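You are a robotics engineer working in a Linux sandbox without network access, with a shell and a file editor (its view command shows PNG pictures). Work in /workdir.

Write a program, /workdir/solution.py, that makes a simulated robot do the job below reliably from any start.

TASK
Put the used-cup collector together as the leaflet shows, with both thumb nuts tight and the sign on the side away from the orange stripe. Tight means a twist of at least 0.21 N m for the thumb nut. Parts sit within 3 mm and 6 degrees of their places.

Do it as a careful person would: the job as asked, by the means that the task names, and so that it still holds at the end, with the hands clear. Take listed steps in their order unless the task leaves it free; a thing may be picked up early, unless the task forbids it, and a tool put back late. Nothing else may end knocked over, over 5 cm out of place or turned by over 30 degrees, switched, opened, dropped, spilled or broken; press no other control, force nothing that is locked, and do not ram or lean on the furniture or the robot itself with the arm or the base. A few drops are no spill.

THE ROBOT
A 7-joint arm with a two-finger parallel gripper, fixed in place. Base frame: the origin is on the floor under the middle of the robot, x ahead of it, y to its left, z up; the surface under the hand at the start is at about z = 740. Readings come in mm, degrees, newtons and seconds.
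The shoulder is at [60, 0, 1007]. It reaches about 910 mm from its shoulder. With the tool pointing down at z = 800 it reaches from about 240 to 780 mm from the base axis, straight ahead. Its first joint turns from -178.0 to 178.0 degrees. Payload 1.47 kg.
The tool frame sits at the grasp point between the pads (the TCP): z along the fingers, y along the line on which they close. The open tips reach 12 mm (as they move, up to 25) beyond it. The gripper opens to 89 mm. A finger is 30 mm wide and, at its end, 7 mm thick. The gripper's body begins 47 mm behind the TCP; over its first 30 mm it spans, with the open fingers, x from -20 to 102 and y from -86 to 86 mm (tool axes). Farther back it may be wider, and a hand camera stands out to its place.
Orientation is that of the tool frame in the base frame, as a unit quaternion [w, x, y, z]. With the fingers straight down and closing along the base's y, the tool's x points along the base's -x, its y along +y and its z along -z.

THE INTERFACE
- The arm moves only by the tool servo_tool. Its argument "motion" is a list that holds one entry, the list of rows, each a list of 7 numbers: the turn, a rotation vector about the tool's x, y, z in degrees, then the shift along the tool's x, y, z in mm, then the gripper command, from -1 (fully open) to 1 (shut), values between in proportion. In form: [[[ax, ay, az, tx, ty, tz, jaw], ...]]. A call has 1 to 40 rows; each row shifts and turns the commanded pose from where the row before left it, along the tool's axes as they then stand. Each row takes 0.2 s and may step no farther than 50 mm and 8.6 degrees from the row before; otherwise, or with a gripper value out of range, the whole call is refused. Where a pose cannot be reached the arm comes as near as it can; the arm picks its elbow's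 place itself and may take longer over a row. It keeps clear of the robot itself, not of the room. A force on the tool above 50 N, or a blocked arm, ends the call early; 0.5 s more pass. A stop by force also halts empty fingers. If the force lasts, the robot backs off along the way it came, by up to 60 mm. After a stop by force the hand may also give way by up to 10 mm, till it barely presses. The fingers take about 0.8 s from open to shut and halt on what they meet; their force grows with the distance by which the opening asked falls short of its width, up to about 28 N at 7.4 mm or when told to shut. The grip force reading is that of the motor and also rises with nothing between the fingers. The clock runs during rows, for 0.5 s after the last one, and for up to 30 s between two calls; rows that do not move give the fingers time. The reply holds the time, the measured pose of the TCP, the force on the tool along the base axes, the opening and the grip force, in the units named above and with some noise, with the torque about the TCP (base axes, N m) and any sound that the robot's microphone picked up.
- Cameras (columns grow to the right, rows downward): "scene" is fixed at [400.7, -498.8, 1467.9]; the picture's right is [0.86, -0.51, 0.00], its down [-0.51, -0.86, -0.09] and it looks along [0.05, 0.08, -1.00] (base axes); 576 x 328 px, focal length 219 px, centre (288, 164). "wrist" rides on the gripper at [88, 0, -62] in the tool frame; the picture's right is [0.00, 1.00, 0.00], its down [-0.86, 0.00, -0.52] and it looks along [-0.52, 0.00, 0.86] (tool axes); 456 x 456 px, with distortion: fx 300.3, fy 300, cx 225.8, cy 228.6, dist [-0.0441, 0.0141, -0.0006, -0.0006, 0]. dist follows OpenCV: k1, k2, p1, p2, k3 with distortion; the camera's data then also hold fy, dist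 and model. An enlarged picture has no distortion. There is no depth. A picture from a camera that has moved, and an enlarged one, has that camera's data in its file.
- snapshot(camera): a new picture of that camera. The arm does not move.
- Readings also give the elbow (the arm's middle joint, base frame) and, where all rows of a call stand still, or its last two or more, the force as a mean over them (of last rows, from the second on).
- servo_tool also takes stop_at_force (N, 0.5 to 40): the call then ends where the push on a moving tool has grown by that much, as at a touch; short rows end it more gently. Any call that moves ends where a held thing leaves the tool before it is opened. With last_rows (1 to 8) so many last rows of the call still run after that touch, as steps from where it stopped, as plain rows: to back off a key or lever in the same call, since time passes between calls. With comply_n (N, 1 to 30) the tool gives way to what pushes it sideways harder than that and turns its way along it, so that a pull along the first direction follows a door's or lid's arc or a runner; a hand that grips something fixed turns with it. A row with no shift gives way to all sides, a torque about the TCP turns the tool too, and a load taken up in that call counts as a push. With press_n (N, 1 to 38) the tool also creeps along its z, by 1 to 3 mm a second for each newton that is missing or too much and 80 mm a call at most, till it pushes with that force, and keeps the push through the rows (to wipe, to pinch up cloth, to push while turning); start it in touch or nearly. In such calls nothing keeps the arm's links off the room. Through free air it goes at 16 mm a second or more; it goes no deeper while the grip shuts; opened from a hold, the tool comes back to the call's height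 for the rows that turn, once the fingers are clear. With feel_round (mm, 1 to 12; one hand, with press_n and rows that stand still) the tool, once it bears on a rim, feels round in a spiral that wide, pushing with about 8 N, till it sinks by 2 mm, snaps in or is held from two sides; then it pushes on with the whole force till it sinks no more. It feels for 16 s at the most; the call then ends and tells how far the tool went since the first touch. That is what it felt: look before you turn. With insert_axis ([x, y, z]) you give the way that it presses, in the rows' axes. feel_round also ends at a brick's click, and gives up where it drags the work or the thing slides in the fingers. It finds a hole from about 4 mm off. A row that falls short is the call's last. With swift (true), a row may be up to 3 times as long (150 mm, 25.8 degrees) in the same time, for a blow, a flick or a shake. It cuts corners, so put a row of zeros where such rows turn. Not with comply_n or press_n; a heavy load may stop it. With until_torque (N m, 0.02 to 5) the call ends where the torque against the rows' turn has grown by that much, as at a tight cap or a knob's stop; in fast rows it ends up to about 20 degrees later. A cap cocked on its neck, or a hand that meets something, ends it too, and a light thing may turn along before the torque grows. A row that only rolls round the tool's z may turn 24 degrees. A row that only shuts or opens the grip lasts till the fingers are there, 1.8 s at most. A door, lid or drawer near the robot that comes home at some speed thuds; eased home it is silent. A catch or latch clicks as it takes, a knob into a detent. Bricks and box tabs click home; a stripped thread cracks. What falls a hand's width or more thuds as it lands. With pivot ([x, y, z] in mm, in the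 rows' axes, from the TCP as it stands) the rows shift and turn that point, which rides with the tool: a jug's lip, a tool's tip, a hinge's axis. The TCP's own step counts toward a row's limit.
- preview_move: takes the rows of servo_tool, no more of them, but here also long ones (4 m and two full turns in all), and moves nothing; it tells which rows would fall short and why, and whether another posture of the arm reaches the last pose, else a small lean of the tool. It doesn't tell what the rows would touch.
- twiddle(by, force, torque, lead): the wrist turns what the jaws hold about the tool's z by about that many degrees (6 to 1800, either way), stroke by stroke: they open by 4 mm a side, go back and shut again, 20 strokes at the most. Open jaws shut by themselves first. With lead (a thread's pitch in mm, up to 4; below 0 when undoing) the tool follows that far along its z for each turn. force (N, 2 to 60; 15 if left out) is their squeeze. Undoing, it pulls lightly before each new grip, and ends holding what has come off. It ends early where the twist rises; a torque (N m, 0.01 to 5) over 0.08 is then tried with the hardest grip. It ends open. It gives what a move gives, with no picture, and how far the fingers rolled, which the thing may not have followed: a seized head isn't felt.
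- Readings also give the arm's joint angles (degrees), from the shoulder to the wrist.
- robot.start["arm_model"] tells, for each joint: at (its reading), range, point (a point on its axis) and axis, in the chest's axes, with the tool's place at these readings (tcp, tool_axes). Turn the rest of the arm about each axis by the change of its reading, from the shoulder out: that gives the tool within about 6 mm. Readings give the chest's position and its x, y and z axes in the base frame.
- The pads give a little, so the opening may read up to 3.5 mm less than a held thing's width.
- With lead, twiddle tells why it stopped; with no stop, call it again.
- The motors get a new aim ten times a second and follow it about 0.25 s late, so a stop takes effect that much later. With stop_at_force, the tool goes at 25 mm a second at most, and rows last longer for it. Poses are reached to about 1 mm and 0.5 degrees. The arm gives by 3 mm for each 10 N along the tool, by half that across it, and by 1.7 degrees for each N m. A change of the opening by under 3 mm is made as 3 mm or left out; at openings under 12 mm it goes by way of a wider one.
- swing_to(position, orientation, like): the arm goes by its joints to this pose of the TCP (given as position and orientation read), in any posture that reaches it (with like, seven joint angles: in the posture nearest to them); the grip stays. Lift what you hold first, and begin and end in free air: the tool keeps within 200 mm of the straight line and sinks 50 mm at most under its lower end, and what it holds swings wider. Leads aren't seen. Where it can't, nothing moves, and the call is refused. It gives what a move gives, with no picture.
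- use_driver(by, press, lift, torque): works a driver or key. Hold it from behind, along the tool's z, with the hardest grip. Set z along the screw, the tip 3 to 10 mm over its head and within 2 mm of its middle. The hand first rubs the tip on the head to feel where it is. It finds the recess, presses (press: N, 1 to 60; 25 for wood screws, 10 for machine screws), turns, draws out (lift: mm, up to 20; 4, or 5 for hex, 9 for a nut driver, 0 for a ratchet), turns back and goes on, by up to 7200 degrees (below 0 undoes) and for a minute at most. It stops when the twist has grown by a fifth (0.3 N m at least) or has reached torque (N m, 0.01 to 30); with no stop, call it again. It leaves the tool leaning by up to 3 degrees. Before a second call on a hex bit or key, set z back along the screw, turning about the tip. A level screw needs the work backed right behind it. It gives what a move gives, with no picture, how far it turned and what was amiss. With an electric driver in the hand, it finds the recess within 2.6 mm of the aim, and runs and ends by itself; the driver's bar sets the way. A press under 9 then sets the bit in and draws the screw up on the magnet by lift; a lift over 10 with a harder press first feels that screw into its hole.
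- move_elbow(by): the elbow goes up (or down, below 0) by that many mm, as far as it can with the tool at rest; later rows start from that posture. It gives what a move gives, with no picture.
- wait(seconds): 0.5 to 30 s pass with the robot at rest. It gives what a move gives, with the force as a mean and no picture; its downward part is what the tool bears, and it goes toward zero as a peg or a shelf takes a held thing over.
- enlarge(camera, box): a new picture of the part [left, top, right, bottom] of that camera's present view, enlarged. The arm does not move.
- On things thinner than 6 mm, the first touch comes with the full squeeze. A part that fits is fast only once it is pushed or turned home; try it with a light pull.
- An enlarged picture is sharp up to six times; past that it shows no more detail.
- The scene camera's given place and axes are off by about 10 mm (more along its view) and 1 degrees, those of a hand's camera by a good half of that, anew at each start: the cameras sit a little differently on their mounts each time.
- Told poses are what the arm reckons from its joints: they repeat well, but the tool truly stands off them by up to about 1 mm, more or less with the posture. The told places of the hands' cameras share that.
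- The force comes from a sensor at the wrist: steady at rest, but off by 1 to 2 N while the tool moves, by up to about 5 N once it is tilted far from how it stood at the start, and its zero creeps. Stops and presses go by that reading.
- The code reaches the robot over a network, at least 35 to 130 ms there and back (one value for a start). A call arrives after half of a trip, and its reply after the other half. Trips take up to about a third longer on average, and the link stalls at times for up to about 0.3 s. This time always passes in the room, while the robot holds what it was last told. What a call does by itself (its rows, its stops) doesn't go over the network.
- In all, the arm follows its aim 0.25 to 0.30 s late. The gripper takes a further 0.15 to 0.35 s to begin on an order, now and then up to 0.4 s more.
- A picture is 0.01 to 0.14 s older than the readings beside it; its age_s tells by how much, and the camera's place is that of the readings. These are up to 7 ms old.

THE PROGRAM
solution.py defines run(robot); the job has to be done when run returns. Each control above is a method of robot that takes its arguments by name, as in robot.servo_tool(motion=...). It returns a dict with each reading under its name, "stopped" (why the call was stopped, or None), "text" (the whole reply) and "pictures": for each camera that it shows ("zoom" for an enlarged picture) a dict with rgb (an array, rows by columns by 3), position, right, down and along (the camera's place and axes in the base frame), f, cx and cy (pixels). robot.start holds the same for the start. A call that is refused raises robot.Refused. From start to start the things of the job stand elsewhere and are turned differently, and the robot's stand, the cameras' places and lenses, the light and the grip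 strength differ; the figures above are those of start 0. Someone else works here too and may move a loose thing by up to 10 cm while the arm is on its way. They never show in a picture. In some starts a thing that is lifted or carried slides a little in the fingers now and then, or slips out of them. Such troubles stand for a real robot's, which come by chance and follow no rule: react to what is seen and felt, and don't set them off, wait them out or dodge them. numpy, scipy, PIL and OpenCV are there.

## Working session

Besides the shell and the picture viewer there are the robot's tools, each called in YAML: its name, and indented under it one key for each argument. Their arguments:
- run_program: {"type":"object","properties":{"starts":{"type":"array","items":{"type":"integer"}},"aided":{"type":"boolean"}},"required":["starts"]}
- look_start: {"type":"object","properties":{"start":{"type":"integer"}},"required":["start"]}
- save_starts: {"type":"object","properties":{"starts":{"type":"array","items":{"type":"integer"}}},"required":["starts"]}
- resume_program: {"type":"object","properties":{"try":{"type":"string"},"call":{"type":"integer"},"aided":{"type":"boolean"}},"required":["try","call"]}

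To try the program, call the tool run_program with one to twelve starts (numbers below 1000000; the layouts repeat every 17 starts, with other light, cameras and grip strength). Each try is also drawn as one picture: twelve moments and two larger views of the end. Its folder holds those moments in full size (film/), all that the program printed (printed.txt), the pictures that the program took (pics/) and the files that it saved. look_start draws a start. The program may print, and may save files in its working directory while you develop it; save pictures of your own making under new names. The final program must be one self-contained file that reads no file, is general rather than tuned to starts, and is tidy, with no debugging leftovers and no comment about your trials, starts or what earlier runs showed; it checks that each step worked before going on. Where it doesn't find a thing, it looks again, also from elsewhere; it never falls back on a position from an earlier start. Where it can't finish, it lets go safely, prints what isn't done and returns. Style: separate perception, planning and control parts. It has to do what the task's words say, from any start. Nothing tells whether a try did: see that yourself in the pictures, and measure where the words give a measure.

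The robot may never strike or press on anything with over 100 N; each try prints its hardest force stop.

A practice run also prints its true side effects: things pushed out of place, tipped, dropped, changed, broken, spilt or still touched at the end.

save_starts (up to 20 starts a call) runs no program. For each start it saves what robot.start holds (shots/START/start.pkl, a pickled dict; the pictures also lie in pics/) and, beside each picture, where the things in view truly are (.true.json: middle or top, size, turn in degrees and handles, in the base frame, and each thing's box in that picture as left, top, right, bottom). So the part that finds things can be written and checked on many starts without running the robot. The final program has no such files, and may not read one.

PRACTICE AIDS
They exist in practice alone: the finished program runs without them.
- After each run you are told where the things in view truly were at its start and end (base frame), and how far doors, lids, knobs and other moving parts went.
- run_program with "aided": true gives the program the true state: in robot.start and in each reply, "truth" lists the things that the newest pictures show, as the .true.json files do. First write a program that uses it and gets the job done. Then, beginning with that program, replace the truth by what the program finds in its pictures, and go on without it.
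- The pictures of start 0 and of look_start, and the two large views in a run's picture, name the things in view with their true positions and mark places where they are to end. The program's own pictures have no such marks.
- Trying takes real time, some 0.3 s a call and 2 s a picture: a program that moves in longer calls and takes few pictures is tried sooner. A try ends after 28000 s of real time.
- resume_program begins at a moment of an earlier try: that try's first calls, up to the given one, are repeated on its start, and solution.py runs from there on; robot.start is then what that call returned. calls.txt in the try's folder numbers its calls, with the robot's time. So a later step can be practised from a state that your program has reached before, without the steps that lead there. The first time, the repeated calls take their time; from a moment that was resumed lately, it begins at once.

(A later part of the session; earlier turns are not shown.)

```bash
cd /workdir/dev; cat src/h_job.py
```

```text
# ============================================================================
# The job
# ============================================================================

class Assembly:
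    """Builds the collector step by step."""
    TRIES = 3

    def __init__(self, robot):
        self.start, self.kinematics = robot.start, Kinematics(robot.start)
        self.arm = Arm(robot, self.kinematics)
        self.camera = Camera(robot.start["pictures"]["wrist"], self.kinematics.tool)
        self.scene = self.planner = self.base = self.plate = None
        self.held = self.hold = None  # the thing in the fingers, and its pose in the tool frame

    # ---- moving and looking ----

    def riding(self):
        """Points on everything that moves with the tool."""
        points = hand_points(self.arm.opening)
        return np.vstack([points, apply(self.hold, self.held.part.skin)]) if self.held else points

    def travel(self, goal):
        route = self.planner.route(self.arm.aim, self.arm.joints, goal, self.riding())
        if route is None:
            raise Trouble("there is no free way for the arm")
        if not np.allclose(route[0], self.arm.aim):
            self.move(route[0])
        for joints in route[1]:
            self.swing(joints)
        self.move(goal)

    def swing(self, joints):
        if not self.arm.swing(joints):
            raise Trouble(f"the arm was stopped on its way ({self.arm.stopped})")

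    def move(self, goal, step=25.):
        if not self.arm.move(goal, step):
            raise Trouble(f"the arm was stopped on its way ({self.arm.stopped})")

    def look(self, points=None):
        """A picture of these points, or of all that the hand camera sees."""
        self.arm.rest()
        whole = [0, 0, self.camera.width, self.camera.width]
        box = whole if points is None else self.camera.box_around(self.arm.tool, points)
        return View(self.camera, self.arm.picture(box), self.arm.tool[:3, 3], self.arm.opening)

    def others(self, thing):
        """All things but this one, with the held thing where it is now."""
        if self.held:
            self.held.at = self.arm.tool @ self.hold
        return [other for other in self.scene.things + [self.held] if other and other is not thing]

    def look_from(self, target, distance, facing, lean, points=None):
        """Goes where the camera sees the target from that side (of the site), and takes a picture."""
        tool = self.planner.viewpoint(target, distance, heading(self.scene.site[:3, 0]) + facing, lean, self.riding())
        if tool is None:
            raise Trouble("there is no free place to look from")
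        self.travel(tool)
        return self.look(points)

    # ---- finding things ----

    def find_base(self):
        """Sweeps the table with the camera till the base is seen; sets up the scene around it."""
        foot = self.kinematics.shoulder * [1, 1, 0]
        self.move(shifted(self.arm.aim, max(TABLE + 370 - self.arm.aim[2, 3], 0) * Z))
        first = heading(self.arm.tool[:3, 3] - foot)
        for radius, aside in itertools.product((430, 520), (0, -25, 25, -50, 50, -80, 80)):
            bearing = first + aside
            tool = hand(foot + turn(Z, bearing) @ [radius, 0, TABLE + 370], bearing + 180, 31)
            self.swing(self.kinematics.solve(tool))
            view = self.look()
            places = grid(pose([*view.pose[:2, 3], TABLE]), (-340, 340), (-340, 340), 8)
            for guess in candidates([view], BASE, ways_to_lie(BASE, np.eye(4)), places, 8, 1, 2):
                sighting = measure(view, BASE, guess, slack(8, 4, .7, 3))
                if sighting.edges > .6 and sighting.in_view > .4:
                    site = self.levelled(sighting.at)
                    if site[:3, 0] @ (site[:3, 3] - foot) < 0:
                        site = site @ HALF_TURN
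                    self.scene = Scene(site, self.kinematics.shoulder, self.start["pictures"]["scene"]["position"])
                    self.planner = Planner(self.kinematics, self.scene, self.camera)
                    self.base = Thing(BASE, site)
                    self.scene.things.append(self.base)
                    return view
        raise Trouble("the base is nowhere to be seen")

    @staticmethod
    def levelled(at):
        return pose([*at[:2, 3], TABLE], turn(Z, heading(at[:3, 0])))

    def survey(self, views):
        """Looks over the table, sets the camera right by the base, and finds all parts."""
        site = self.scene.site
        self.scene.unseen = [(Bulk((560, 900), (0, 140), (10, 0)), site)]
        for x, y, distance, facing, lean in ((-20, 290, 420, 180, 31), (-20, 30, 380, 270, 0), (-20, 0, 380, 180, 31),
                                             (-20, -280, 400, 180, 31), (-30, -260, 420, 270, 5),
                                             (0, -30, 380, 90, 0), (-40, 260, 420, 90, 5)):
            views.append(self.look_from(apply(site, (x, y, 20)), distance, facing, lean))
        for spread in slack(9, 5, .7, 2), slack(3, 3, .7, 1):
            sightings = [(view, measure(view, BASE, self.base.at, spread)) for view in views]
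            good = [(view, sighting.at) for view, sighting in sightings if sighting.edges > .5 and sighting.in_view > .7]
            if len(good) < 3:
                raise Trouble("the base does not show well enough to set the camera by it")
            self.base.at, residual = calibrate(self.camera, good, self.levelled(self.base.at))
        note("calibration", len(good), residual, twist_of(self.camera.mount), twist_of(self.base.at))
        for part, count in ((PLATE, 1), (TUBE, 2), (BOTTLE, 1), (FUNNEL, 1), (SIGN, 1), (FUNNEL_STAND, 1),
                            (STRAINER, 1), (NUT, 2)):
            for at in find(views, part, self.scene.open_table(6), 6, self.scene.things, count):
                self.scene.things.append(Thing(part, slot_side(views, at) if part is PLATE else at))
        for sign in self.scene.of(SIGN):
            if sign.at[2, 2] > .9:
                self.scene.things.append(Thing(SIGN_HOLDER, self.levelled(sign.at)))
        self.scene.unseen = []

    def find_stripe(self):
        """Turns the base's frame so that its x points away from the orange stripe."""
        for facing in 50, -50, 25:
            front = apply(self.base.at, [(-58, y, z) for y in (-70, 70) for z in (-10, 30)])
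            view = self.look_from(front.mean(0), 330, facing, -20, front)
            orange, in_view = stripe_share(view, self.base.at)
            note("stripe", orange, in_view, view=view)
            if orange > .5 and in_view > .5:
                return
        self.base.at = self.base.at @ HALF_TURN

    def look_for(self, part):
        """Searches the whole table for a loose part that is not known."""
        views = []
        for side in ((180, 31), (270, 10), (90, 10)):
            for y in -280, 0, 280:
                views.append(self.look_from(apply(self.scene.site, (-30, y, 20)), 400, *side))
            for at in find(views, part, self.scene.open_table(6), 6, self.scene.things) if len(views) > 3 else ():
                self.scene.things.append(Thing(part, slot_side(views, at) if part is PLATE else at))
                return self.scene.things[-1]
        raise Trouble(f"the {part.name} is nowhere to be seen")

    def locate(self, thing):
        """Measures a loose thing and its loose neighbours from above, and follows those that have been moved."""
        distance = 250 + .4 * thing.part.size
        views = [self.look_from(thing.middle, distance, 180, 31)]
        gone = []
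        for other in self.scene.things:
            if other.loose and np.linalg.norm(other.middle - thing.middle) < 170:
                spread = slack(4, 3, 3, 3) if other.part is PLATE else slack(4, 1.5, 2, 5)
                sighting = measure(views[0], other.part, other.at, spread, self.others(other))
                if other is thing:
                    note("locate", sighting, other.part, view=views[0])
                if sighting.merit > .5 and other is thing:
                    thing.at = sighting.at
                elif sighting.merit < .3 and sighting.in_view > .7 or other is thing:
                    gone.append(other)
        if gone:
            note("gone", [other.part.name for other in gone])
            views.append(self.look_from(thing.middle, distance + 80, 270, 10))
            views.append(self.look_from(thing.middle, distance + 80, 90, 10))
        for other in gone:
            places = self.scene.open_table(5)
            places = places[np.linalg.norm((places - other.middle)[:, :2], axis=1) < 150]
            found = find(views, other.part, places, 5, [rest for rest in self.others(other) if rest not in gone])
            note("found again", other.part, [(inverse(self.base.at) @ at)[:3, 3] for at in found], view=views[-1])
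            if found:
                other.at = found[0]
            elif other is thing:
                self.scene.things.remove(thing)
                raise Trouble(f"the {thing.part.name} is not where it was")
        if thing.part is PLATE:
            thing.at = slot_side(views, thing.at)
        for holder in self.scene.of(SIGN_HOLDER) if thing.part is SIGN else ():
            if same_pose(SIGN, thing.at, holder.at, 15, 15):
                holder.at = self.levelled(thing.at)

    # ---- picking up ----

    def pick(self, thing, seat):
        """Takes the thing so that it can be put at the seat, and lifts it."""
        arm, part, grip = self.arm, thing.part, thing.part.grip
        self.locate(thing)
        resting = None if part is PLATE else settled(part, thing.at, self.base.at[2, 3])
        thing.at = thing.at if resting is None else resting
        hold = self.planner.grasp(thing, seat)
        if hold is None:
            raise Trouble(f"there is no way to take the {part.name}")
        arm.set_fingers(grip.opening)
        standoff = max(apply(inverse(hold), part.skin)[:, 2].min() * -1 + tip_reach(grip.opening) + 10, 20)
        self.travel(self.planner.way_out(thing.at @ hold, int(min(standoff, 70)), self.riding()))
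        view = self.look(thing.skin)
        spread = slack(2.5, 2, 1.5, 1.5) if resting is None else slack(2.5, .15, .3, 1.5)
        if part is SIGN and resting is not None:
            spread[4] = 2.5  # it may lean in its holder
        sighting = measure(view, part, thing.at, spread, self.others(thing), pose(thing.at[:3, 3], turn(Z, heading(thing.at[:3, 0]))))
        note("before grasp", sighting, part, twist_of(hold), view=view)
        if sighting.merit < .4:
            raise Trouble(f"the {part.name} is not where it was")
        thing.at = sighting.at
        tool, clear = thing.at @ hold, arm.aim
        self.move(backed(tool, (inverse(clear) @ tool)[2, 3]))
        if not arm.feel(tool, 4):
            note("met", twist_of(inverse(tool) @ arm.tool), arm.force, arm.torque, arm.opening, arm.stopped, view=self.look())
            self.move(clear)
            raise Trouble(f"the fingers met something on the way to the {part.name}")
        arm.set_fingers(0)
        note("grip", arm.opening, arm.force)
        if not self.fingers_on(part):
            arm.set_fingers(grip.opening)
            self.move(clear)
            raise Trouble(f"the fingers missed the {part.name}")
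        self.scene.things.remove(thing)
        self.held, thing.source = thing, thing.at
        self.hold = shifted(inverse(hold), (inverse(arm.tool) @ tool)[:3, 3] * [1, 0, 1])
        self.move(shifted(tool, 15 * Z), 5)
        self.move(shifted(tool, 40 * Z), 10)
        self.check_hold()

    def fingers_on(self, part):
        return max(part.grip.width - 4.5, 1) < self.arm.opening < part.grip.width + 4

    def check_hold(self, also=np.zeros((0, 3))):
        """Measures how the held thing sits in the fingers now; returns the picture, which `also` shows these points."""
        part, expected = self.held.part, self.arm.tool @ self.hold
        view = self.look(np.vstack([also, apply(expected, part.skin), apply(expected, part.skin) - 8 * Z]))
        expected, across = view.tool @ self.hold, view.tool[:3, 1]
        level = unit(np.cross(across, Z))
        pads = pose(apply(view.tool, (tip_reach(self.arm.opening) - part.grip.bite) * Z),
                    np.c_[level, across, np.cross(level, across)])
        best = None
        for spread in [.15, .4, 5, .3, .4, .3], [3, .6, 7, .5, 7, .5], [5, .6, 9, .5, 25, .5]:
            if best is None or best.edges < .7:
                sighting = measure(view, part, expected, np.array(spread), self.others(self.held), pads)
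                note.tried = getattr(note, "tried", [])[-2:] + [round(float(sighting.edges), 2)]
                if best is None or sighting.edges > best.edges + .1:
                    best = sighting
        note("in hand", best, part, twist_of(inverse(pads) @ best.at @ inverse(expected) @ pads),
             self.arm.opening, self.arm.force, note.tried, view=view); note.tried = []
        if self.arm.opening < 1 or best.merit < .2:
            raise Trouble(f"the {part.name} is not in the fingers as it was")
        self.hold = inverse(view.tool) @ best.at
        return view

    # ---- putting in place ----

    def carrying_to(self, at):
        """The tool pose that brings the held thing to `at`, with as little turning as its shape allows."""
        now = self.arm.aim @ self.hold
        if self.held.part.symmetry:
            at = min((at @ spin for spin in spins(self.held.part)), key=lambda p: angle_between(p[:3, 0], now[:3, 0]))
        else:
            at = pose(at[:3, 3], turn_between(now[:3, 2], at[:3, 2]) @ now[:3, :3])
        return at @ inverse(self.hold)

    def bring_over(self, at, height):
        """Carries the held thing to this height above the pose `at`."""
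        hold = inverse(self.hold)
        spin = self.planner.stance(self.held.part, at, hold, [], .3)[1]
        if spin is None:
            raise Trouble(f"the {self.held.part.name} cannot be put there as it is held")
        self.travel(shifted(at @ spin @ hold, height * Z))

    def measure_carrier(self, carrier, view):
        sighting = measure(view, carrier.part, carrier.at, slack(1.2, .3, .1, .2), self.others(carrier))
        note("carrier", sighting, carrier.part, twist_of(inverse(carrier.at) @ sighting.at), view=view)
        return sighting

    def insert(self, carrier, seat, depth):
        """Brings the held thing over its seat and lowers it in; it engages `depth` above the seat."""
        arm, part = self.arm, self.held.part
        self.bring_over(carrier.at @ seat, depth + 18)
        for _ in range(3):
            view = self.check_hold(apply(carrier.at @ seat, 1.3 * part.skin[part.skin[:, 2] < depth]))
            sighting = self.measure_carrier(carrier, view)
            target = (sighting.at if sighting.edges > .5 and sighting.in_view > .15 else carrier.at) @ seat
            self.move(self.carrying_to(shifted(target, (depth + 4) * Z)), 5)
            note("over", twist_of(inverse(target) @ arm.tool @ self.hold))
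            goal = self.carrying_to(shifted(target, -3 * Z))
            arm.feel(goal, 5)
            note("lowered", twist_of(inverse(target) @ arm.tool @ self.hold), arm.stopped, arm.force, arm.torque)
            if (arm.tool @ self.hold - target)[2, 3] > 2:
                arm.search_hole(-Z, 4, 8)
                note("searched", twist_of(inverse(target) @ arm.tool @ self.hold), arm.stopped)
            if (arm.tool @ self.hold - target)[2, 3] < 2:
                return target
            self.move(shifted(arm.aim, (depth + 14 - (arm.tool @ self.hold - target)[2, 3]) * Z), 10)
        raise Trouble(f"the {part.name} does not go in")

    def let_go(self):
        """Opens the fingers and draws them back."""
        thing = self.held
        thing.at = self.arm.tool @ self.hold
        self.arm.set_fingers(thing.part.grip.opening)
        self.held = self.hold = None
        self.scene.things.append(thing)
        self.move(self.planner.way_out(self.arm.aim, 70, self.riding()), 10)
        return thing

    def put_back(self):
        """Sets the held thing down where it was taken from."""
        source = self.held.source
        self.bring_over(source, 40)
        self.move(self.carrying_to(shifted(source, 25 * Z)), 10)
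        self.arm.feel(self.carrying_to(shifted(source, -3 * Z)), 4)
        self.let_go()

    def recover(self):
        """Gets the hand empty and free after a trouble."""
        self.arm.rest()
        if self.held and self.arm.opening < 1:
            note("dropped", self.held.part, apply(inverse(self.base.at), self.arm.tool[:3, 3]), view=self.look())
            self.held.at = shifted(self.held.source, (self.arm.tool @ self.hold - self.held.source)[:3, 3] * [1, 1, 0])
            self.scene.things.append(self.held)
            self.held = self.hold = None
        if self.held:
            self.put_back()

    def fit(self, part, carrier, seat, depth):
        for _ in range(self.TRIES):
            try:
                self.recover()
                loose = [thing for thing in self.scene.of(part) if thing.loose] or [self.look_for(part)]
                thing = min(loose, key=lambda t: np.linalg.norm(t.middle - (carrier.at @ seat)[:3, 3]))
                self.pick(thing, carrier.at @ seat)
                target = self.insert(carrier, seat, depth)
                self.let_go()
                view = self.look(thing.skin)
                sighting = measure(view, part, target, slack(1.5, 1.5, 1.5, 1.5), self.others(thing))
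                note("fitted", sighting, part, twist_of(inverse(target) @ sighting.at), view=view)
                thing.at, thing.loose = (sighting.at if part is PLATE else target), False
                note("done", part)
                return thing
            except Trouble as trouble:
                note("TROUBLE", str(trouble))
                print(trouble)
        raise Trouble(f"the {part.name} could not be fitted")

    # ---- the nuts ----

    def straddle(self, nut):
        """Puts the open fingers round a nut on its post, straight above it, and measures how high it stands."""
        hold = next(self.planner.holds(NUT))[0]
        spin = self.planner.stance(NUT, nut.at, hold, [nut])[1]
        if spin is None:
            raise Trouble("a nut is out of reach")
        self.arm.set_fingers(NUT.grip.opening)
        tool = nut.at @ spin @ hold
        self.travel(backed(tool, 30))
        self.move(tool, 10)
        view = self.look(nut.middle + 1.4 * (nut.skin - nut.middle))
        sighting = measure(view, NUT, nut.at, slack(.1, 3, .1, .1))
        note("straddle", sighting, NUT, self.arm.joints, view=view)
        nut.at = shifted(nut.at, (sighting.at - nut.at)[2, 3] * Z)
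        return nut.at[2, 3]

    def run_down(self, nut, leave):
        """Turns a nut down its thread till it stands this far above the plate."""
        start = height = self.straddle(nut)
        while height - start + THREAD - leave > .3:
            turns = min((height - start + THREAD - leave) / PITCH, 2.5)
            self.arm.twiddle(360 * turns, lead=PITCH)
            note("run", turns, self.arm.stopped, self.arm.text[-60:].split("\n")[-3:])
            self.move(shifted(self.arm.aim, 30 * Z))
            nut.at = shifted(nut.at, -turns * PITCH * Z)
            height = self.straddle(nut)
        self.move(shifted(self.arm.aim, 30 * Z))

    def tighten(self, nut, torque):
        for _ in range(3):
            self.straddle(nut)
            self.arm.twiddle(720, lead=PITCH, torque=torque)
            note("tighten", torque, self.arm.stopped, self.arm.text[-260:].split("\n")[-4:])
            stopped = self.arm.stopped
            self.move(shifted(self.arm.aim, 30 * Z))
            if stopped:
                return


def run(robot):
    job = Assembly(robot)
    job.survey([job.find_base()])
    note("things", [(t.part.name, twist_of(inverse(job.base.at) @ t.at).round(1).tolist()) for t in job.scene.things])
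    job.find_stripe()
    job.fit(BOTTLE, job.base, pose((0, 0, DECK)), 8)
    for side in SIDES:
        job.fit(TUBE, job.base, pose((0, side * SPIGOT_Y, DECK)), 12)
    plate = job.fit(PLATE, job.base, pose((0, 0, PLATE_FOOT)), POST_TOP - PLATE_FOOT)
    for side in SIDES:
        h = PLATE_FOOT + PLATE_TOP + THREAD
        job.fit(NUT, job.base, pose((0, side * POST_Y, h)), POST_TOP - h)
    funnel = job.fit(FUNNEL, plate, pose((0, 0, COLLAR_TOP - SPOUT)), SPOUT)
    job.fit(STRAINER, funnel, pose((0, 0, LEDGE)), 70 - LEDGE)
    job.fit(SIGN, plate, pose((SLOT_X, 0, PLATE_TOP)), SLOT_TOP - PLATE_TOP)
```

```bash
cd /workdir/dev; cat dbg.py last.sh rl.py env.py mont.py build.sh; cat lay.py; ls; ls ../runs | tail -20; nproc; free -g
```

```text
# ---- development only ----
import pickle, time, traceback, copy
np.set_printoptions(suppress=True, precision=2, linewidth=250)
_LOG = []
_PARTS = {p.name: p for p in list(globals().values()) if isinstance(p, Part)}
class _Proxy:
    def __init__(s, robot, n=0):
        s.r, s.n, s.start, s.Refused, s.f = robot, n, robot.start, robot.Refused, open('calls_full.txt', 'w')
    def __getattr__(s, name):
        def call(**k):
            s.n += 1
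            a = dict(k)
            if 'motion' in a: m = np.array(a.pop('motion')[0]); a['rows'] = len(m); a['sum'] = m[:, :6].sum(0).round(2).tolist(); a['jaw'] = round(m[-1, 6], 2)
            if 'position' in a: a = {q: np.round(v, 1).tolist() for q, v in a.items() if q != 'orientation'}
            try: r = getattr(s.r, name)(**k)
            except s.Refused as e: print(s.n, name, a, 'REFUSED', e, file=s.f, flush=True); raise
            print(s.n, name, a, '->', *[r.get(q) for q in ('position', 'force', 'ft_torque', 'grip_width', 'finger_force', 'stopped') if r.get(q) is not None],
                  [l for l in r['text'].split('\n') if ':' not in l[:18] or 'sound' in l[:18]] if name != 'enlarge' else '', file=s.f, flush=True)
            s.last = r
            return r
        return call
def _overlay(view, items):
    im = (255 * (np.clip(view.rgb[..., ::-1], 0, 255) / 255.) ** .6).astype(np.uint8).copy()
    im[view.free == 0] = im[view.free == 0] * .8 + np.array([0, 0, 25])
    for k, (part, at) in enumerate(items):
        P, n = view.outline(part.shape, at, 7)
        for p in view.project(apply(at, P)):
            cv2.circle(im, tuple(np.round(p * 16).astype(int).tolist()), 12, [(0, 255, 0), (255, 0, 255)][k % 2], -1, cv2.LINE_AA, 4)
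    return im
def _state(j):
    th = lambda t: (t.part.name, {k: v for k, v in t.__dict__.items() if isinstance(v, (np.ndarray, bool, int, float, type(None)))})
    return dict(call=j.arm.robot.n, things=[th(t) for t in j.scene.things] if j.scene else [], held=j.held and th(j.held), hold=j.hold,
                aim=j.arm.aim, tool=j.arm.tool, jaw=j.arm.jaw, opening=j.arm.opening, mount=j.camera.mount)
def note(tag, *a, view=None):
    out, items = [], []
    for i, x in enumerate(a):
        if isinstance(x, Sighting):
            items.append((a[i + 1], x.at))
            b = note.job.base.at if note.job.base else np.eye(4)
            l = inverse(b) @ x.at
            out.append('m%.2f e%.2f v%.2f at%s tilt%.1f' % (x.merit, x.edges, x.in_view, l[:3, 3].round(1), angle_between(l[:3, 2], Z)))
        elif isinstance(x, Part): out.insert(0, x.name)
        elif isinstance(x, float): out.append('%.2f' % x)
        else: out.append(str(x)[:40] if isinstance(x, str) and x.startswith('stopped in') else str(x))
    k = len(_LOG)
    print(f'{k}/{note.job.arm.robot.n} {tag}:', *out, file=note.f, flush=True)
    _LOG.append(dict(tag=tag, items=[(p.name, at) for p, at in items], pic=getattr(view, 'raw', None), **_state(note.job)))
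    if view is not None:
        im = _overlay(view, items); cv2.putText(im, f'{k} {tag}', (3, 14), 0, .55, (0, 255, 255), 1); cv2.imwrite('n%03d.png' % k, im)
_view_init = View.__init__
def _vi(self, camera, picture, tcp, opening):
    _view_init(self, camera, picture, tcp, opening); self.raw = dict(picture, tcp=tcp, opening=opening)
View.__init__ = _vi
_asm_init = Assembly.__init__
def _ai(self, robot):
    _asm_init(self, robot); note.job = self
Assembly.__init__ = _ai
def resume(robot, folder, k):
    D = pickle.load(open(f'/workdir/runs/{folder}/log.pkl', 'rb')); e = D['log'][k]
    now = robot.start; robot.start = D['start']; job = Assembly(robot); robot.n = e['call']
    if 'position' not in now: now = robot.wait(seconds=.5)
    job.arm._read(now); job.arm.aim, job.arm.jaw, job.camera.mount = e['aim'], e['jaw'], e['mount']
    job.scene = Scene(D['site'], job.kinematics.shoulder, D['start']['pictures']['scene']['position']); job.planner = Planner(job.kinematics, job.scene, job.camera)
    def th(x):
        t = Thing(_PARTS[x[0]], None); t.__dict__.update(x[1]); return t
    job.scene.things = [th(x) for x in e['things']]; job.held, job.hold = e['held'] and th(e['held']), e['hold']
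    job.base = job.scene.of(BASE)[0]
    return job
_run = run
def run(robot):
    t0 = time.time(); note.f = open('notes.txt', 'w')
    try: globals().get('experiment', _run)(_Proxy(robot))
    except Exception: traceback.print_exc(limit=-2)
    print('real %.0f s, cpu %.0f s' % (time.time() - t0, time.process_time()))
    j = note.job
    pickle.dump(dict(log=_LOG, start=dict(j.start), site=j.scene and j.scene.site), open('log.pkl', 'wb'))
#!/bin/bash
cd /workdir/runs; d=$(ls -d [0-9]* | tail -1); echo $d; cd $d; grep -vE "${3:-XXXX}" notes.txt | tail -${1:-30} | cut -c1-230; [ "${2:-0}" != 0 ] && tail -$2 calls_full.txt | sed 's/\["joints allow[^"]*"//; s/np.float64//; s/; the commanded pose now lies[^\[]*//' | grep -v enlarge | cut -c1-520
from env import *
PARTS={p.name:p for p in list(globals().values()) if isinstance(p,Part)}
class Run:
    def __init__(s,name):
        s.dir=glob.glob(f'/workdir/runs/{name}*')[0]; s.D=pickle.load(open(s.dir+'/log.pkl','rb')); s.L=s.D['log']; st=s.D['start']
        s.K=Kinematics(st); s.cam=Camera(st['pictures']['wrist'],s.K.tool)
    def view(s,k):
        e=s.L[k]; s.cam.mount=e['mount']; return View(s.cam,e['pic'],e['pic'].get('tcp',e['tool'][:3,3]),e['pic'].get('opening',e['opening']))
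    def base(s,k): return [t for t in s.L[k]['things'] if t[0]=='base'][0][1]['at']
import pickle,glob,time,json,sys
for f in sorted(glob.glob('/workdir/dev/src/*.py')): exec(compile(open(f).read(),f,'exec'))
from mont import mont
np.set_printoptions(suppress=True,precision=2,linewidth=200)
def overlay(view,items,sc=1):
    im=(255*(np.clip(view.rgb[...,::-1],0,255)/255.)**.7).astype(np.uint8).copy(); im[view.free==0]=im[view.free==0]//2+np.array([0,0,60],np.uint8)
    for k,(part,at) in enumerate(items):
        P,n=view.outline(part.shape,at)
        for p in view.project(apply(at,P)): cv2.circle(im,tuple(np.round(p*16).astype(int).tolist()),12,[(0,255,0),(255,0,255),(0,255,255)][k%3],-1,cv2.LINE_AA,4)
    return cv2.resize(im,None,fx=sc,fy=sc,interpolation=cv2.INTER_AREA)
import sys,cv2,numpy as np,os
def mont(ims,nc):
    ims=list(ims)
    h=max(i.shape[0] for i in ims); w=max(i.shape[1] for i in ims)
    ims=[cv2.copyMakeBorder(i,0,h-i.shape[0],0,w-i.shape[1],0) for i in ims]
    while len(ims)%nc: ims=ims+[np.zeros_like(ims[0])]
    return np.vstack([np.hstack(ims[i:i+nc]) for i in range(0,len(ims),nc)])
if __name__=='__main__':
    out,nc,mode=sys.argv[1],int(sys.argv[2]),sys.argv[3]
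    ims=[]
    for f in sys.argv[4:]:
        im=cv2.imread(f)
        if 'r' in mode: im=im[::-1,::-1].copy()
        if 'g' in mode: im=(255*(im/255.)**0.6).astype(np.uint8)
        if 'h' in mode: im=cv2.resize(im,None,fx=.5,fy=.5,interpolation=cv2.INTER_AREA)
        if 'l' in mode: cv2.putText(im,os.path.basename(f)[:-4],(3,14),0,0.5,(0,0,255),1)
        ims.append(im)
    cv2.imwrite(out,mont(ims,nc))
#!/bin/bash
cd /workdir/dev; cat src/*.py $@ dbg.py > ../solution.py; python -m py_compile ../solution.py && wc -l ../solution.py
from env import *
NAMES={'drain bottle':BOTTLE,'top plate':PLATE,'cup tube':TUBE,'drain funnel':FUNNEL,'strainer':STRAINER,'cup sign':SIGN,'thumb nut':NUT}
def truth(n):
    T={}
    for f in glob.glob(f'/workdir/shots/{n}/pics/*.true.json'):
        j=json.load(open(f)); j=j if isinstance(j,list) else j.get('things',j)
        for t in j: T[(t['name'],tuple(t['centre']))]=t
    for f in glob.glob(f'/workdir/runs/009_start*/log.pkl'):
        if int(f.split('start')[1].split('/')[0])%17==n:
            for e in pickle.load(open(f,'rb')):
                for t in e['truth']: T[(t['name'],tuple(t['centre']))]=t
    out=[]
    for t in T.values():
        if not any(o['name']==t['name'] and np.linalg.norm(np.subtract(o['centre'],t['centre']))<15 for o in out): out.append(t)
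    return out
if __name__=='__main__':
  for n in range(17):
    T=truth(n); b=[t for t in T if t['name']=='cup collector base']
    B=pose([*b[0]['centre'][:2],740],turn(Z,b[0]['yaw']+90)) if b else None
    print(n,'' if b else 'NOBASE',' '.join('%s(%d,%d|r%d%s)'%(t['name'].split()[-1][:4],*(apply(inverse(B),t['centre'])[:2] if b else t['centre'][:2]),np.hypot(t['centre'][0]-60,t['centre'][1]),' t%d'%t['tilt'] if t['tilt']>1 else '') for t in T if t['name'] in NAMES))
base6.pkl
build.sh
cal17.pkl
cal19.pkl
cal21.pkl
cal22.pkl
cal25.pkl
cal26.pkl
cal29.pkl
cal33.pkl
col1.py
dbg.py
env.py
g1.py
g2.py
g3.py
geo.py
last.sh
lay.py
lib0.py
m1.png
m2.png
m3.png
mont.py
mos.py
o1.txt
o2.txt
parts6.pkl
rl.py
show.py
src
t1.py
t10.py
t11.py
t12.py
t2.py
t3.py
t4.py
t5.py
t6.py
t7.py
t8.py
t8b.py
t9.py
v1.py
x.py
x1.pkl
x2.pkl
015_start6
016_start6
017_start6
018_start6
019_start6
020_start6
021_start6
022_start6
023_start6
024_start6
025_start6
026_start6
027_start102
027_start103
027_start104
027_start105
027_start106
027_start107
027_start109
027_start110
2
               total        used        free      shared  buff/cache   available
Mem:               3           0           3           0           0           3
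Swap:              0           0           0
```

```bash
cd /workdir/runs; for s in 107 109 110; do echo == $s; cut -c1-200 027_start$s/notes.txt | tail -22; done; cat ../dev/x.py
```

```text
== 107
57/199 in hand: thumb nut m0.50 e0.50 v0.63 at[  0.  146.7 185.1] tilt0.1 [ 0.04  0.   -0.02 -0.05 -0.08  0.  ] 29.30 [-0.1 -0.3  0. ] [0.5, 0.53, 0.54]
58/199 carrier: base m0.28 e0.81 v0.20 at[-0.9  0.3  0.1] tilt0.0 [-0.94  0.33  0.12  0.03 -0.01  0.07]
59/200 over: [ -0.25  -0.6   13.67   0.21   0.11 179.76]
60/201 lowered: [ -0.26   0.22   0.47   0.21  -0.25 179.76] stopped in row 5: the force on the tool  [-0.2 -0.8  0.5] [ 0.12 -0.01  0.03]
61/205 fitted: thumb nut m0.37 e0.37 v0.98 at[ -0.9 147.4 158.2] tilt0.6 [ 0.27  0.16  0.49  0.34 -0.51 -0.  ]
62/205 done: thumb nut
63/210 locate: drain funnel m0.80 e0.80 v1.00 at[   3.6 -356.3    8.3] tilt72.0
64/215 before grasp: drain funnel m0.76 e0.76 v1.00 at[   2.8 -356.2    8.7] tilt71.4 [ -6.17   0.    72.68   0.   150.     0.  ]
65/218 grip: 57.60 [-0.8 -0.8  2.6]
66/222 in hand: drain funnel m0.85 e0.85 v0.70 at[   3.1 -356.5   48.7] tilt71.3 [ 0.03  0.02  0.09  0.03 -0.15 -0.09] 57.60 [-0.5 -0.5  2.3] [0.85]
67/227 in hand: drain funnel m0.77 e0.77 v0.69 at[  0.7   0.3 185. ] tilt0.6 [ 0.07  0.05 -0.1  -0.06  0.24  0.  ] 57.60 [-0.7  0.6 -0.6] [0.77]
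68/227 carrier: top plate m0.54 e0.63 v0.71 at[  0.1   0.6 144.9] tilt0.3 [-0.15  0.14  0.13 -0.05 -0.14 -0.07]
69/228 over: [   0.67   -0.2    42.13    0.32    0.2  -164.77]
70/229 lowered: [  -0.22   -0.12    0.16   -0.05   -0.13 -164.7 ] stopped in row 12: the force on the tool [-0.6  0.3 -0.5] [-0.07 -0.07  0.05]
71/233 fitted: drain funnel m0.84 e0.84 v0.87 at[ -0.6   0.6 128.7] tilt0.2 [-0.75 -0.07 -0.22 -0.07 -0.07  0.  ]
72/233 done: drain funnel
73/262 locate: strainer m0.65 e0.65 v1.00 at[ 161.5 -264.7   23.9] tilt179.0
74/262 TROUBLE: there is no way to take the strainer
75/267 locate: strainer m0.66 e0.66 v1.00 at[ 162.3 -264.7   24.3] tilt179.8
76/267 TROUBLE: there is no way to take the strainer
77/272 locate: strainer m0.64 e0.64 v1.00 at[ 162.5 -265.    24.4] tilt179.8
78/272 TROUBLE: there is no way to take the strainer
== 109
40/155 lowered: [ 0.96  0.24  0.51  0.17  0.01 -0.05] stopped in row 8: the force on the tool  [-0.3 -0.6 -0.1] [ 0.12 -0.08  0.01]
41/159 fitted: top plate m0.71 e0.71 v0.75 at[ -0.4   0.2 144.5] tilt0.2 [-0.38  0.23  0.55  0.16  0.09 -0.08]
42/159 done: top plate
43/164 locate: thumb nut m0.80 e0.80 v1.00 at[-223.5 -205.2    1. ] tilt0.1
44/169 before grasp: thumb nut m0.64 e0.64 v1.00 at[-223.8 -205.6    0.6] tilt0.2 [  0.     0.    27.77 142.8  109.58   0.  ]
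45/172 grip: 30.00 [ 0.  -0.7  0.1]
46/176 in hand: thumb nut m0.72 e0.72 v0.63 at[-224.  -205.3   40.3] tilt0.8 [ 0.   -0.02  0.23 -0.25  0.1   0.  ] 30.00 [ 0.5 -1.   0.1] [0.72]
47/181 in hand: thumb nut m0.78 e0.78 v0.62 at[  -0.2 -146.5  185.3] tilt0.0 [ 0.05 -0.   -0.04  0.02 -0.05  0.  ] 30.00 [ 0.5 -0.5 -0.5] [0.78]
48/181 carrier: base m0.10 e0.86 v0.07 at[ 0.1 -0.3 -0. ] tilt0.0 [ 0.11 -0.27 -0.01  0.01  0.    0.01]
49/182 over: [  0.13   0.3   12.95   0.     0.08 150.24]
50/183 lowered: [  0.32   0.19   0.55   0.     0.08 150.24] stopped in row 5: the force on the tool  [ 0.6 -0.6  0.8] [0.07 0.08 0.  ]
51/187 fitted: thumb nut m0.57 e0.57 v0.98 at[  -0.2 -147.3  158.2] tilt0.7 [-0.16 -0.27  0.69 -0.66  0.1   0.  ]
52/187 done: thumb nut
53/192 locate: thumb nut m0.80 e0.80 v1.00 at[-139.2 -336.     1.1] tilt0.6
54/197 before grasp: thumb nut m0.00 e0.00 v0.00 at[-139.2 -335.9    0.5] tilt0.1 [  0.     0.    27.77 180.    -0.     0.  ]
55/197 TROUBLE: the thumb nut is not where it was
56/203 locate: thumb nut m0.77 e0.77 v1.00 at[-139.5 -335.9    0.6] tilt0.9
57/208 before grasp: thumb nut m0.00 e0.00 v0.00 at[-139.6 -335.8    0.5] tilt0.1 [  0.     0.    27.77 180.    -0.     0.  ]
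58/208 TROUBLE: the thumb nut is not where it was
59/214 locate: thumb nut m0.75 e0.75 v1.00 at[-139.2 -336.1    0.8] tilt0.9
60/219 before grasp: thumb nut m0.00 e0.00 v0.00 at[-139.3 -336.     0.5] tilt0.1 [  0.     0.    27.77 180.    -0.     0.  ]
61/219 TROUBLE: the thumb nut is not where it was
== 110
49/215 locate: thumb nut m0.80 e0.80 v1.00 at[-163.  -221.6   -0.1] tilt0.8
50/220 before grasp: thumb nut m0.53 e0.53 v1.00 at[-161.6 -220.9    0.1] tilt0.3 [  0.     0.    27.77   0.   180.     0.  ]
51/223 grip: 29.70 [0.  0.4 0.2]
52/227 in hand: thumb nut m0.63 e0.63 v0.63 at[-161.6 -220.6   40.2] tilt0.6 [ 0.05 -0.19  0.02  0.2   0.22 -0.  ] 29.70 [ 0.   0.4 -0.3] [0.63, 0.7, 0.7]
53/231 in hand: thumb nut m0.70 e0.70 v0.63 at[  -0.3 -146.7  184.8] tilt0.3 [ 0.05 -0.03 -0.05  0.07 -0.03  0.  ] 29.70 [0.  0.3 0. ] [0.7, 0.79, 0.79]
54/231 carrier: base m0.26 e0.71 v0.22 at[-0.5  0.1  0. ] tilt0.0 [-0.45  0.14  0.05 -0.02 -0.01 -0.03]
55/232 over: [ -0.05   0.84  13.11   0.28  -0.01 179.93]
56/233 lowered: [ -0.52  -0.     0.11   0.21   0.16 179.93] stopped in row 5: the force on the tool  [-0.2  0.2  0.6] [-0.07  0.    0.  ]
57/237 fitted: thumb nut m0.57 e0.57 v0.98 at[  -1.  -146.7  157.3] tilt0.2 [-0.5   0.07 -0.31 -0.14 -0.02  0.  ]
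58/237 done: thumb nut
59/242 locate: thumb nut m0.79 e0.79 v1.00 at[-188.  -148.8   -0.5] tilt0.6
60/247 before grasp: thumb nut m0.47 e0.47 v1.00 at[-187.1 -147.8    0. ] tilt0.3 [   0.      0.     27.77   46.59 -173.87   -0.  ]
61/251 met: [ 0.54 -0.24 -5.21 -0.05 -0.22 -0.13] [-0.1  0.5  0.6] [-0.05  0.    0.01] 46.50 stopped in row 6: the force on the tool 
62/252 TROUBLE: the fingers met something on the way to the thumb nut
63/258 locate: thumb nut m0.82 e0.82 v1.00 at[-187.9 -148.6    0.1] tilt0.5
64/263 before grasp: thumb nut m0.48 e0.48 v1.00 at[-187.1 -147.8   -0. ] tilt0.3 [   0.      0.     27.77   46.59 -173.87   -0.  ]
65/267 met: [ 0.1  -0.17 -4.95 -0.27  0.11  0.08] [-0.1  0.5  0.5] [-0.08  0.    0.01] 46.50 stopped in row 6: the force on the tool 
66/268 TROUBLE: the fingers met something on the way to the thumb nut
67/274 locate: thumb nut m0.79 e0.79 v1.00 at[-188.  -148.7    0.1] tilt0.4
68/279 before grasp: thumb nut m0.47 e0.47 v1.00 at[-187.2 -148.    -0.1] tilt0.4 [   0.      0.     27.77   46.59 -173.87   -0.  ]
69/283 met: [ 0.08 -0.33 -5.21 -0.02 -0.08 -0.05] [-0.1  0.6  0.8] [-0.07 -0.02  0.01] 46.50 stopped in row 6: the force on the tool 
70/284 TROUBLE: the fingers met something on the way to the thumb nut


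def experiment(robot):
    job = resume(robot, '024_start6', 9); arm = job.arm
    job.TRIES = 3
    plate = job.scene.of(PLATE)[0]; funnel = job.scene.of(FUNNEL)[0]; funnel.at = shifted(funnel.at, -2 * Z)
    job.fit(STRAINER, funnel, pose((0, 0, LEDGE)), 70 - LEDGE)
    job.fit(SIGN, plate, pose((SLOT_X, 0, PLATE_TOP)), SLOT_TOP - PLATE_TOP)
```

```bash
cd /workdir/runs; for s in 102 103 104 105 106; do echo == $s; cut -c1-200 027_start$s/notes.txt | tail -10; done; ls 027_start102 | head -30
```

```text
== 102
89/287 carrier: top plate m0.47 e0.59 v0.45 at[ -0.1   0.3 143.9] tilt0.3 [-0.59  0.19  0.07  0.01 -0.01 -0.02]
90/288 over: [ 0.03  0.15 18.19  0.05 -0.01 -0.15]
91/289 lowered: [ 0.68  0.64 14.89  0.05 -0.01 -0.15] stopped in row 4: the force on the tool  [-0.1  0.1  0.3] [-0.03 -0.02  0.01]
92/290 searched: [ 0.76 -1.91  3.6  -0.4  -0.19  0.72] None
93/293 in hand: sign m0.90 e0.90 v0.52 at[ 44.5  -1.  169.8] tilt0.3 [-0.02  0.02 -2.15  0.05  0.19  0.07] 4.00 [-0.1  0.   0.4] [0.9]
94/293 carrier: top plate m0.40 e0.53 v0.41 at[ -0.4  -1.  143.8] tilt0.3 [-0.84 -1.14 -0.05  0.01 -0.03  0.08]
95/294 over: [-0.61  1.14 13.15  0.6  -0.06 -0.3 ]
96/295 lowered: [-0.22  0.79  1.75  0.44  0.13 -0.3 ] stopped in row 6: the force on the tool  [ 0.2 -0.1  1.1] [-0.02  0.02  0.02]
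97/299 fitted: sign m0.85 e0.85 v0.81 at[ 44.3  -0.6 148.5] tilt0.9 [-0.37  0.39 -1.09  0.14 -1.12  0.07]
98/299 done: sign
== 103
84/273 locate: sign m0.81 e0.81 v0.81 at[ -93.1 -336.5    1. ] tilt0.4
85/278 before grasp: sign m0.85 e0.85 v0.80 at[ -95.5 -336.     0.6] tilt1.4 [  0.     0.   104.65 127.28 127.28   0.  ]
86/281 grip: 4.00 [-0.6  0.   0.4]
87/285 in hand: sign m0.92 e0.92 v0.55 at[ -95.6 -335.2   41. ] tilt1.3 [ 0.02  0.02  0.25 -0.01 -0.21  0.07] 4.00 [0.  0.  0.2] [0.92]
88/290 in hand: sign m0.94 e0.94 v0.55 at[ 45.4   0.1 182.7] tilt0.1 [-0.02 -0.01  0.04 -0.03 -0.03  0.1 ] 4.00 [0.4 0.3 0.3] [0.94]
89/290 carrier: top plate m0.47 e0.61 v0.37 at[  0.1   0.  144.4] tilt0.1 [-0.53 -0.06 -0.12 -0.09 -0.01  0.1 ]
90/291 over: [ -0.78  -0.3   17.33  -0.08  -0.16 179.86]
91/292 lowered: [ -0.35  -0.22  -0.07  -0.08  -0.16 179.86] stopped in row 6: the force on the tool  [ 0.2 -0.1  1.4] [0.03 0.06 0.01]
92/296 fitted: sign m0.72 e0.72 v0.81 at[ 44.4  -0.4 150. ] tilt3.9 [-0.73 -0.49 -0.26 -0.06  3.79 -0.11]
93/296 done: sign
== 104
83/265 locate: sign m0.83 e0.83 v0.81 at[ -92.  -335.5   -0.1] tilt0.4
84/270 before grasp: sign m0.80 e0.80 v0.80 at[ -95.2 -336.1    0.5] tilt2.0 [   0.      0.    104.65  127.28 -127.28   -0.  ]
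85/273 grip: 4.00 [-1.3  0.5  0.4]
86/277 in hand: sign m0.89 e0.89 v0.52 at[ -95.5 -335.1   41. ] tilt2.1 [ 0.04  0.04  0.6   0.02 -0.66 -0.07] 4.00 [-0.7  0.4 -0.3] [0.89]
87/282 in hand: sign m0.91 e0.91 v0.52 at[ 44.8   0.9 181.9] tilt0.2 [ 0.   -0.04  0.31  0.02  0.07  0.18] 4.00 [-0.8  0.2 -0.2] [0.91]
88/282 carrier: top plate m0.47 e0.55 v0.40 at[ -0.5  -0.5 144. ] tilt0.0 [-0.25 -0.75  0.1   0.11  0.01  0.01]
89/283 over: [  -0.05    0.61   18.86    0.24    0.27 -179.99]
90/284 lowered: [  -0.25    0.6     1.06   -0.02    0.27 -179.99] stopped in row 6: the force on the tool  [-1.1  0.2  0.6] [-0.07 -0.16  0.  ]
91/288 fitted: sign m0.84 e0.84 v0.81 at[ 44.2   0.7 149.2] tilt0.7 [-0.34  1.23 -0.74  0.76  0.03  0.04]
92/288 done: sign
== 105
90/289 before grasp: sign m0.91 e0.91 v0.81 at[ -94.9 -335.5    0.4] tilt1.6 [  0.     0.   104.65 127.28 127.28   0.  ]
91/292 grip: 4.00 [-0.4 -0.4 -0.2]
92/296 in hand: sign m0.96 e0.96 v0.53 at[ -94.3 -334.9   39.9] tilt1.7 [ 0.03 -0.64  0.29  0.14 -0.14 -0.54] 4.00 [-0.3 -0.4 -0.5] [0.96]
93/301 in hand: sign m0.97 e0.97 v0.56 at[ 44.7  -0.3 177.9] tilt0.2 [-0.05 -0.1  -4.5  -0.03  0.3  -0.21] 4.00 [-0.2 -0.4 -0.6] [0.97]
94/301 carrier: top plate m0.69 e0.69 v0.40 at[ -0.9   0.  144.5] tilt0.2 [-0.72 -0.18  0.09 -0.06  0.    0.06]
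95/302 over: [   0.4    -0.78   18.33   -0.02   -0.37 -179.89]
96/303 lowered: [   0.71   -0.46   11.43   -0.02   -0.11 -179.89] stopped in row 5: the force on the tool  [-0.1  0.3  0.1] [ 0.12 -0.02  0.01]
97/304 searched: [  1.02  -0.9   -0.55  -1.37  -0.03 179.29] stopped in row 2: it sank and bears agai
98/308 fitted: sign m0.48 e0.48 v0.86 at[ 42.7   0.1 150. ] tilt0.9 [-1.47  0.1  -0.4   0.93 -0.64  1.  ]
99/308 done: sign
== 106
85/293 locate: sign m0.86 e0.86 v0.81 at[ -91.9 -335.3   -0.6] tilt0.4
86/298 before grasp: sign m0.83 e0.83 v0.80 at[ -95.5 -335.    -0.2] tilt1.6 [  0.     0.   104.65 127.28 127.28   0.  ]
87/301 grip: 4.10 [-0.1  0.6  0.2]
88/305 in hand: sign m0.80 e0.80 v0.53 at[ -95.3 -334.6   39.9] tilt1.4 [ 0.02  0.18  0.19 -0.17 -0.03 -0.16] 4.10 [ 0.2  0.4 -0.3] [0.8]
89/310 in hand: sign m0.76 e0.76 v0.52 at[ 45.1  -1.9 182.2] tilt0.3 [-0.01  0.    0.31  0.01  0.08  0.1 ] 4.10 [ 0.3  0.3 -0.4] [0.76]
90/310 carrier: top plate m0.58 e0.58 v0.39 at[  0.3  -0.2 144.1] tilt0.1 [-0.34 -0.16 -0.36 -0.13 -0.05 -0.15]
91/311 over: [  -0.11    0.1    17.77   -0.29    0.01 -179.84]
92/312 lowered: [   0.49    0.19    0.27   -0.29    0.01 -179.84] None [-0.3  0.8  4.3] [ 0.05  0.03 -0.02]
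93/316 fitted: sign m0.34 e0.34 v0.81 at[ 46.2  -1.3 149.3] tilt2.2 [ 0.94 -0.97 -0.7   0.52 -2.18 -1.43]
94/316 done: sign
calls.txt
calls_full.txt
film
film.png
log.pkl
n002.png
n003.png
n004.png
n006.png
n007.png
n008.png
n011.png
n013.png
n014.png
n016.png
n017.png
n018.png
n021.png
n023.png
n024.png
n026.png
n027.png
n028.png
n031.png
n033.png
n034.png
n036.png
n037.png
n038.png
n041.png
```

```bash
cd /workdir/dev; ls ../runs/027_start107/n07*.png ../runs/027_start109/n05*.png ../runs/027_start110/n06*.png; python mont.py m1.png 3 x ../runs/027_start107/n073.png ../runs/027_start109/n053.png ../runs/027_start109/n054.png ../runs/027_start110/n059.png ../runs/027_start110/n060.png ../runs/027_start110/n061.png; python -c "
import cv2; print(cv2.imread('m1.png').shape)"
```

```text
../runs/027_start107/n071.png
../runs/027_start107/n073.png
../runs/027_start107/n075.png
../runs/027_start107/n077.png
../runs/027_start109/n051.png
../runs/027_start109/n053.png
../runs/027_start109/n054.png
../runs/027_start109/n056.png
../runs/027_start109/n057.png
../runs/027_start109/n059.png
../runs/027_start110/n060.png
../runs/027_start110/n061.png
../runs/027_start110/n063.png
../runs/027_start110/n064.png
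../runs/027_start110/n065.png
../runs/027_start110/n067.png
../runs/027_start110/n068.png
../runs/027_start110/n069.png
(912, 1368, 3)
```

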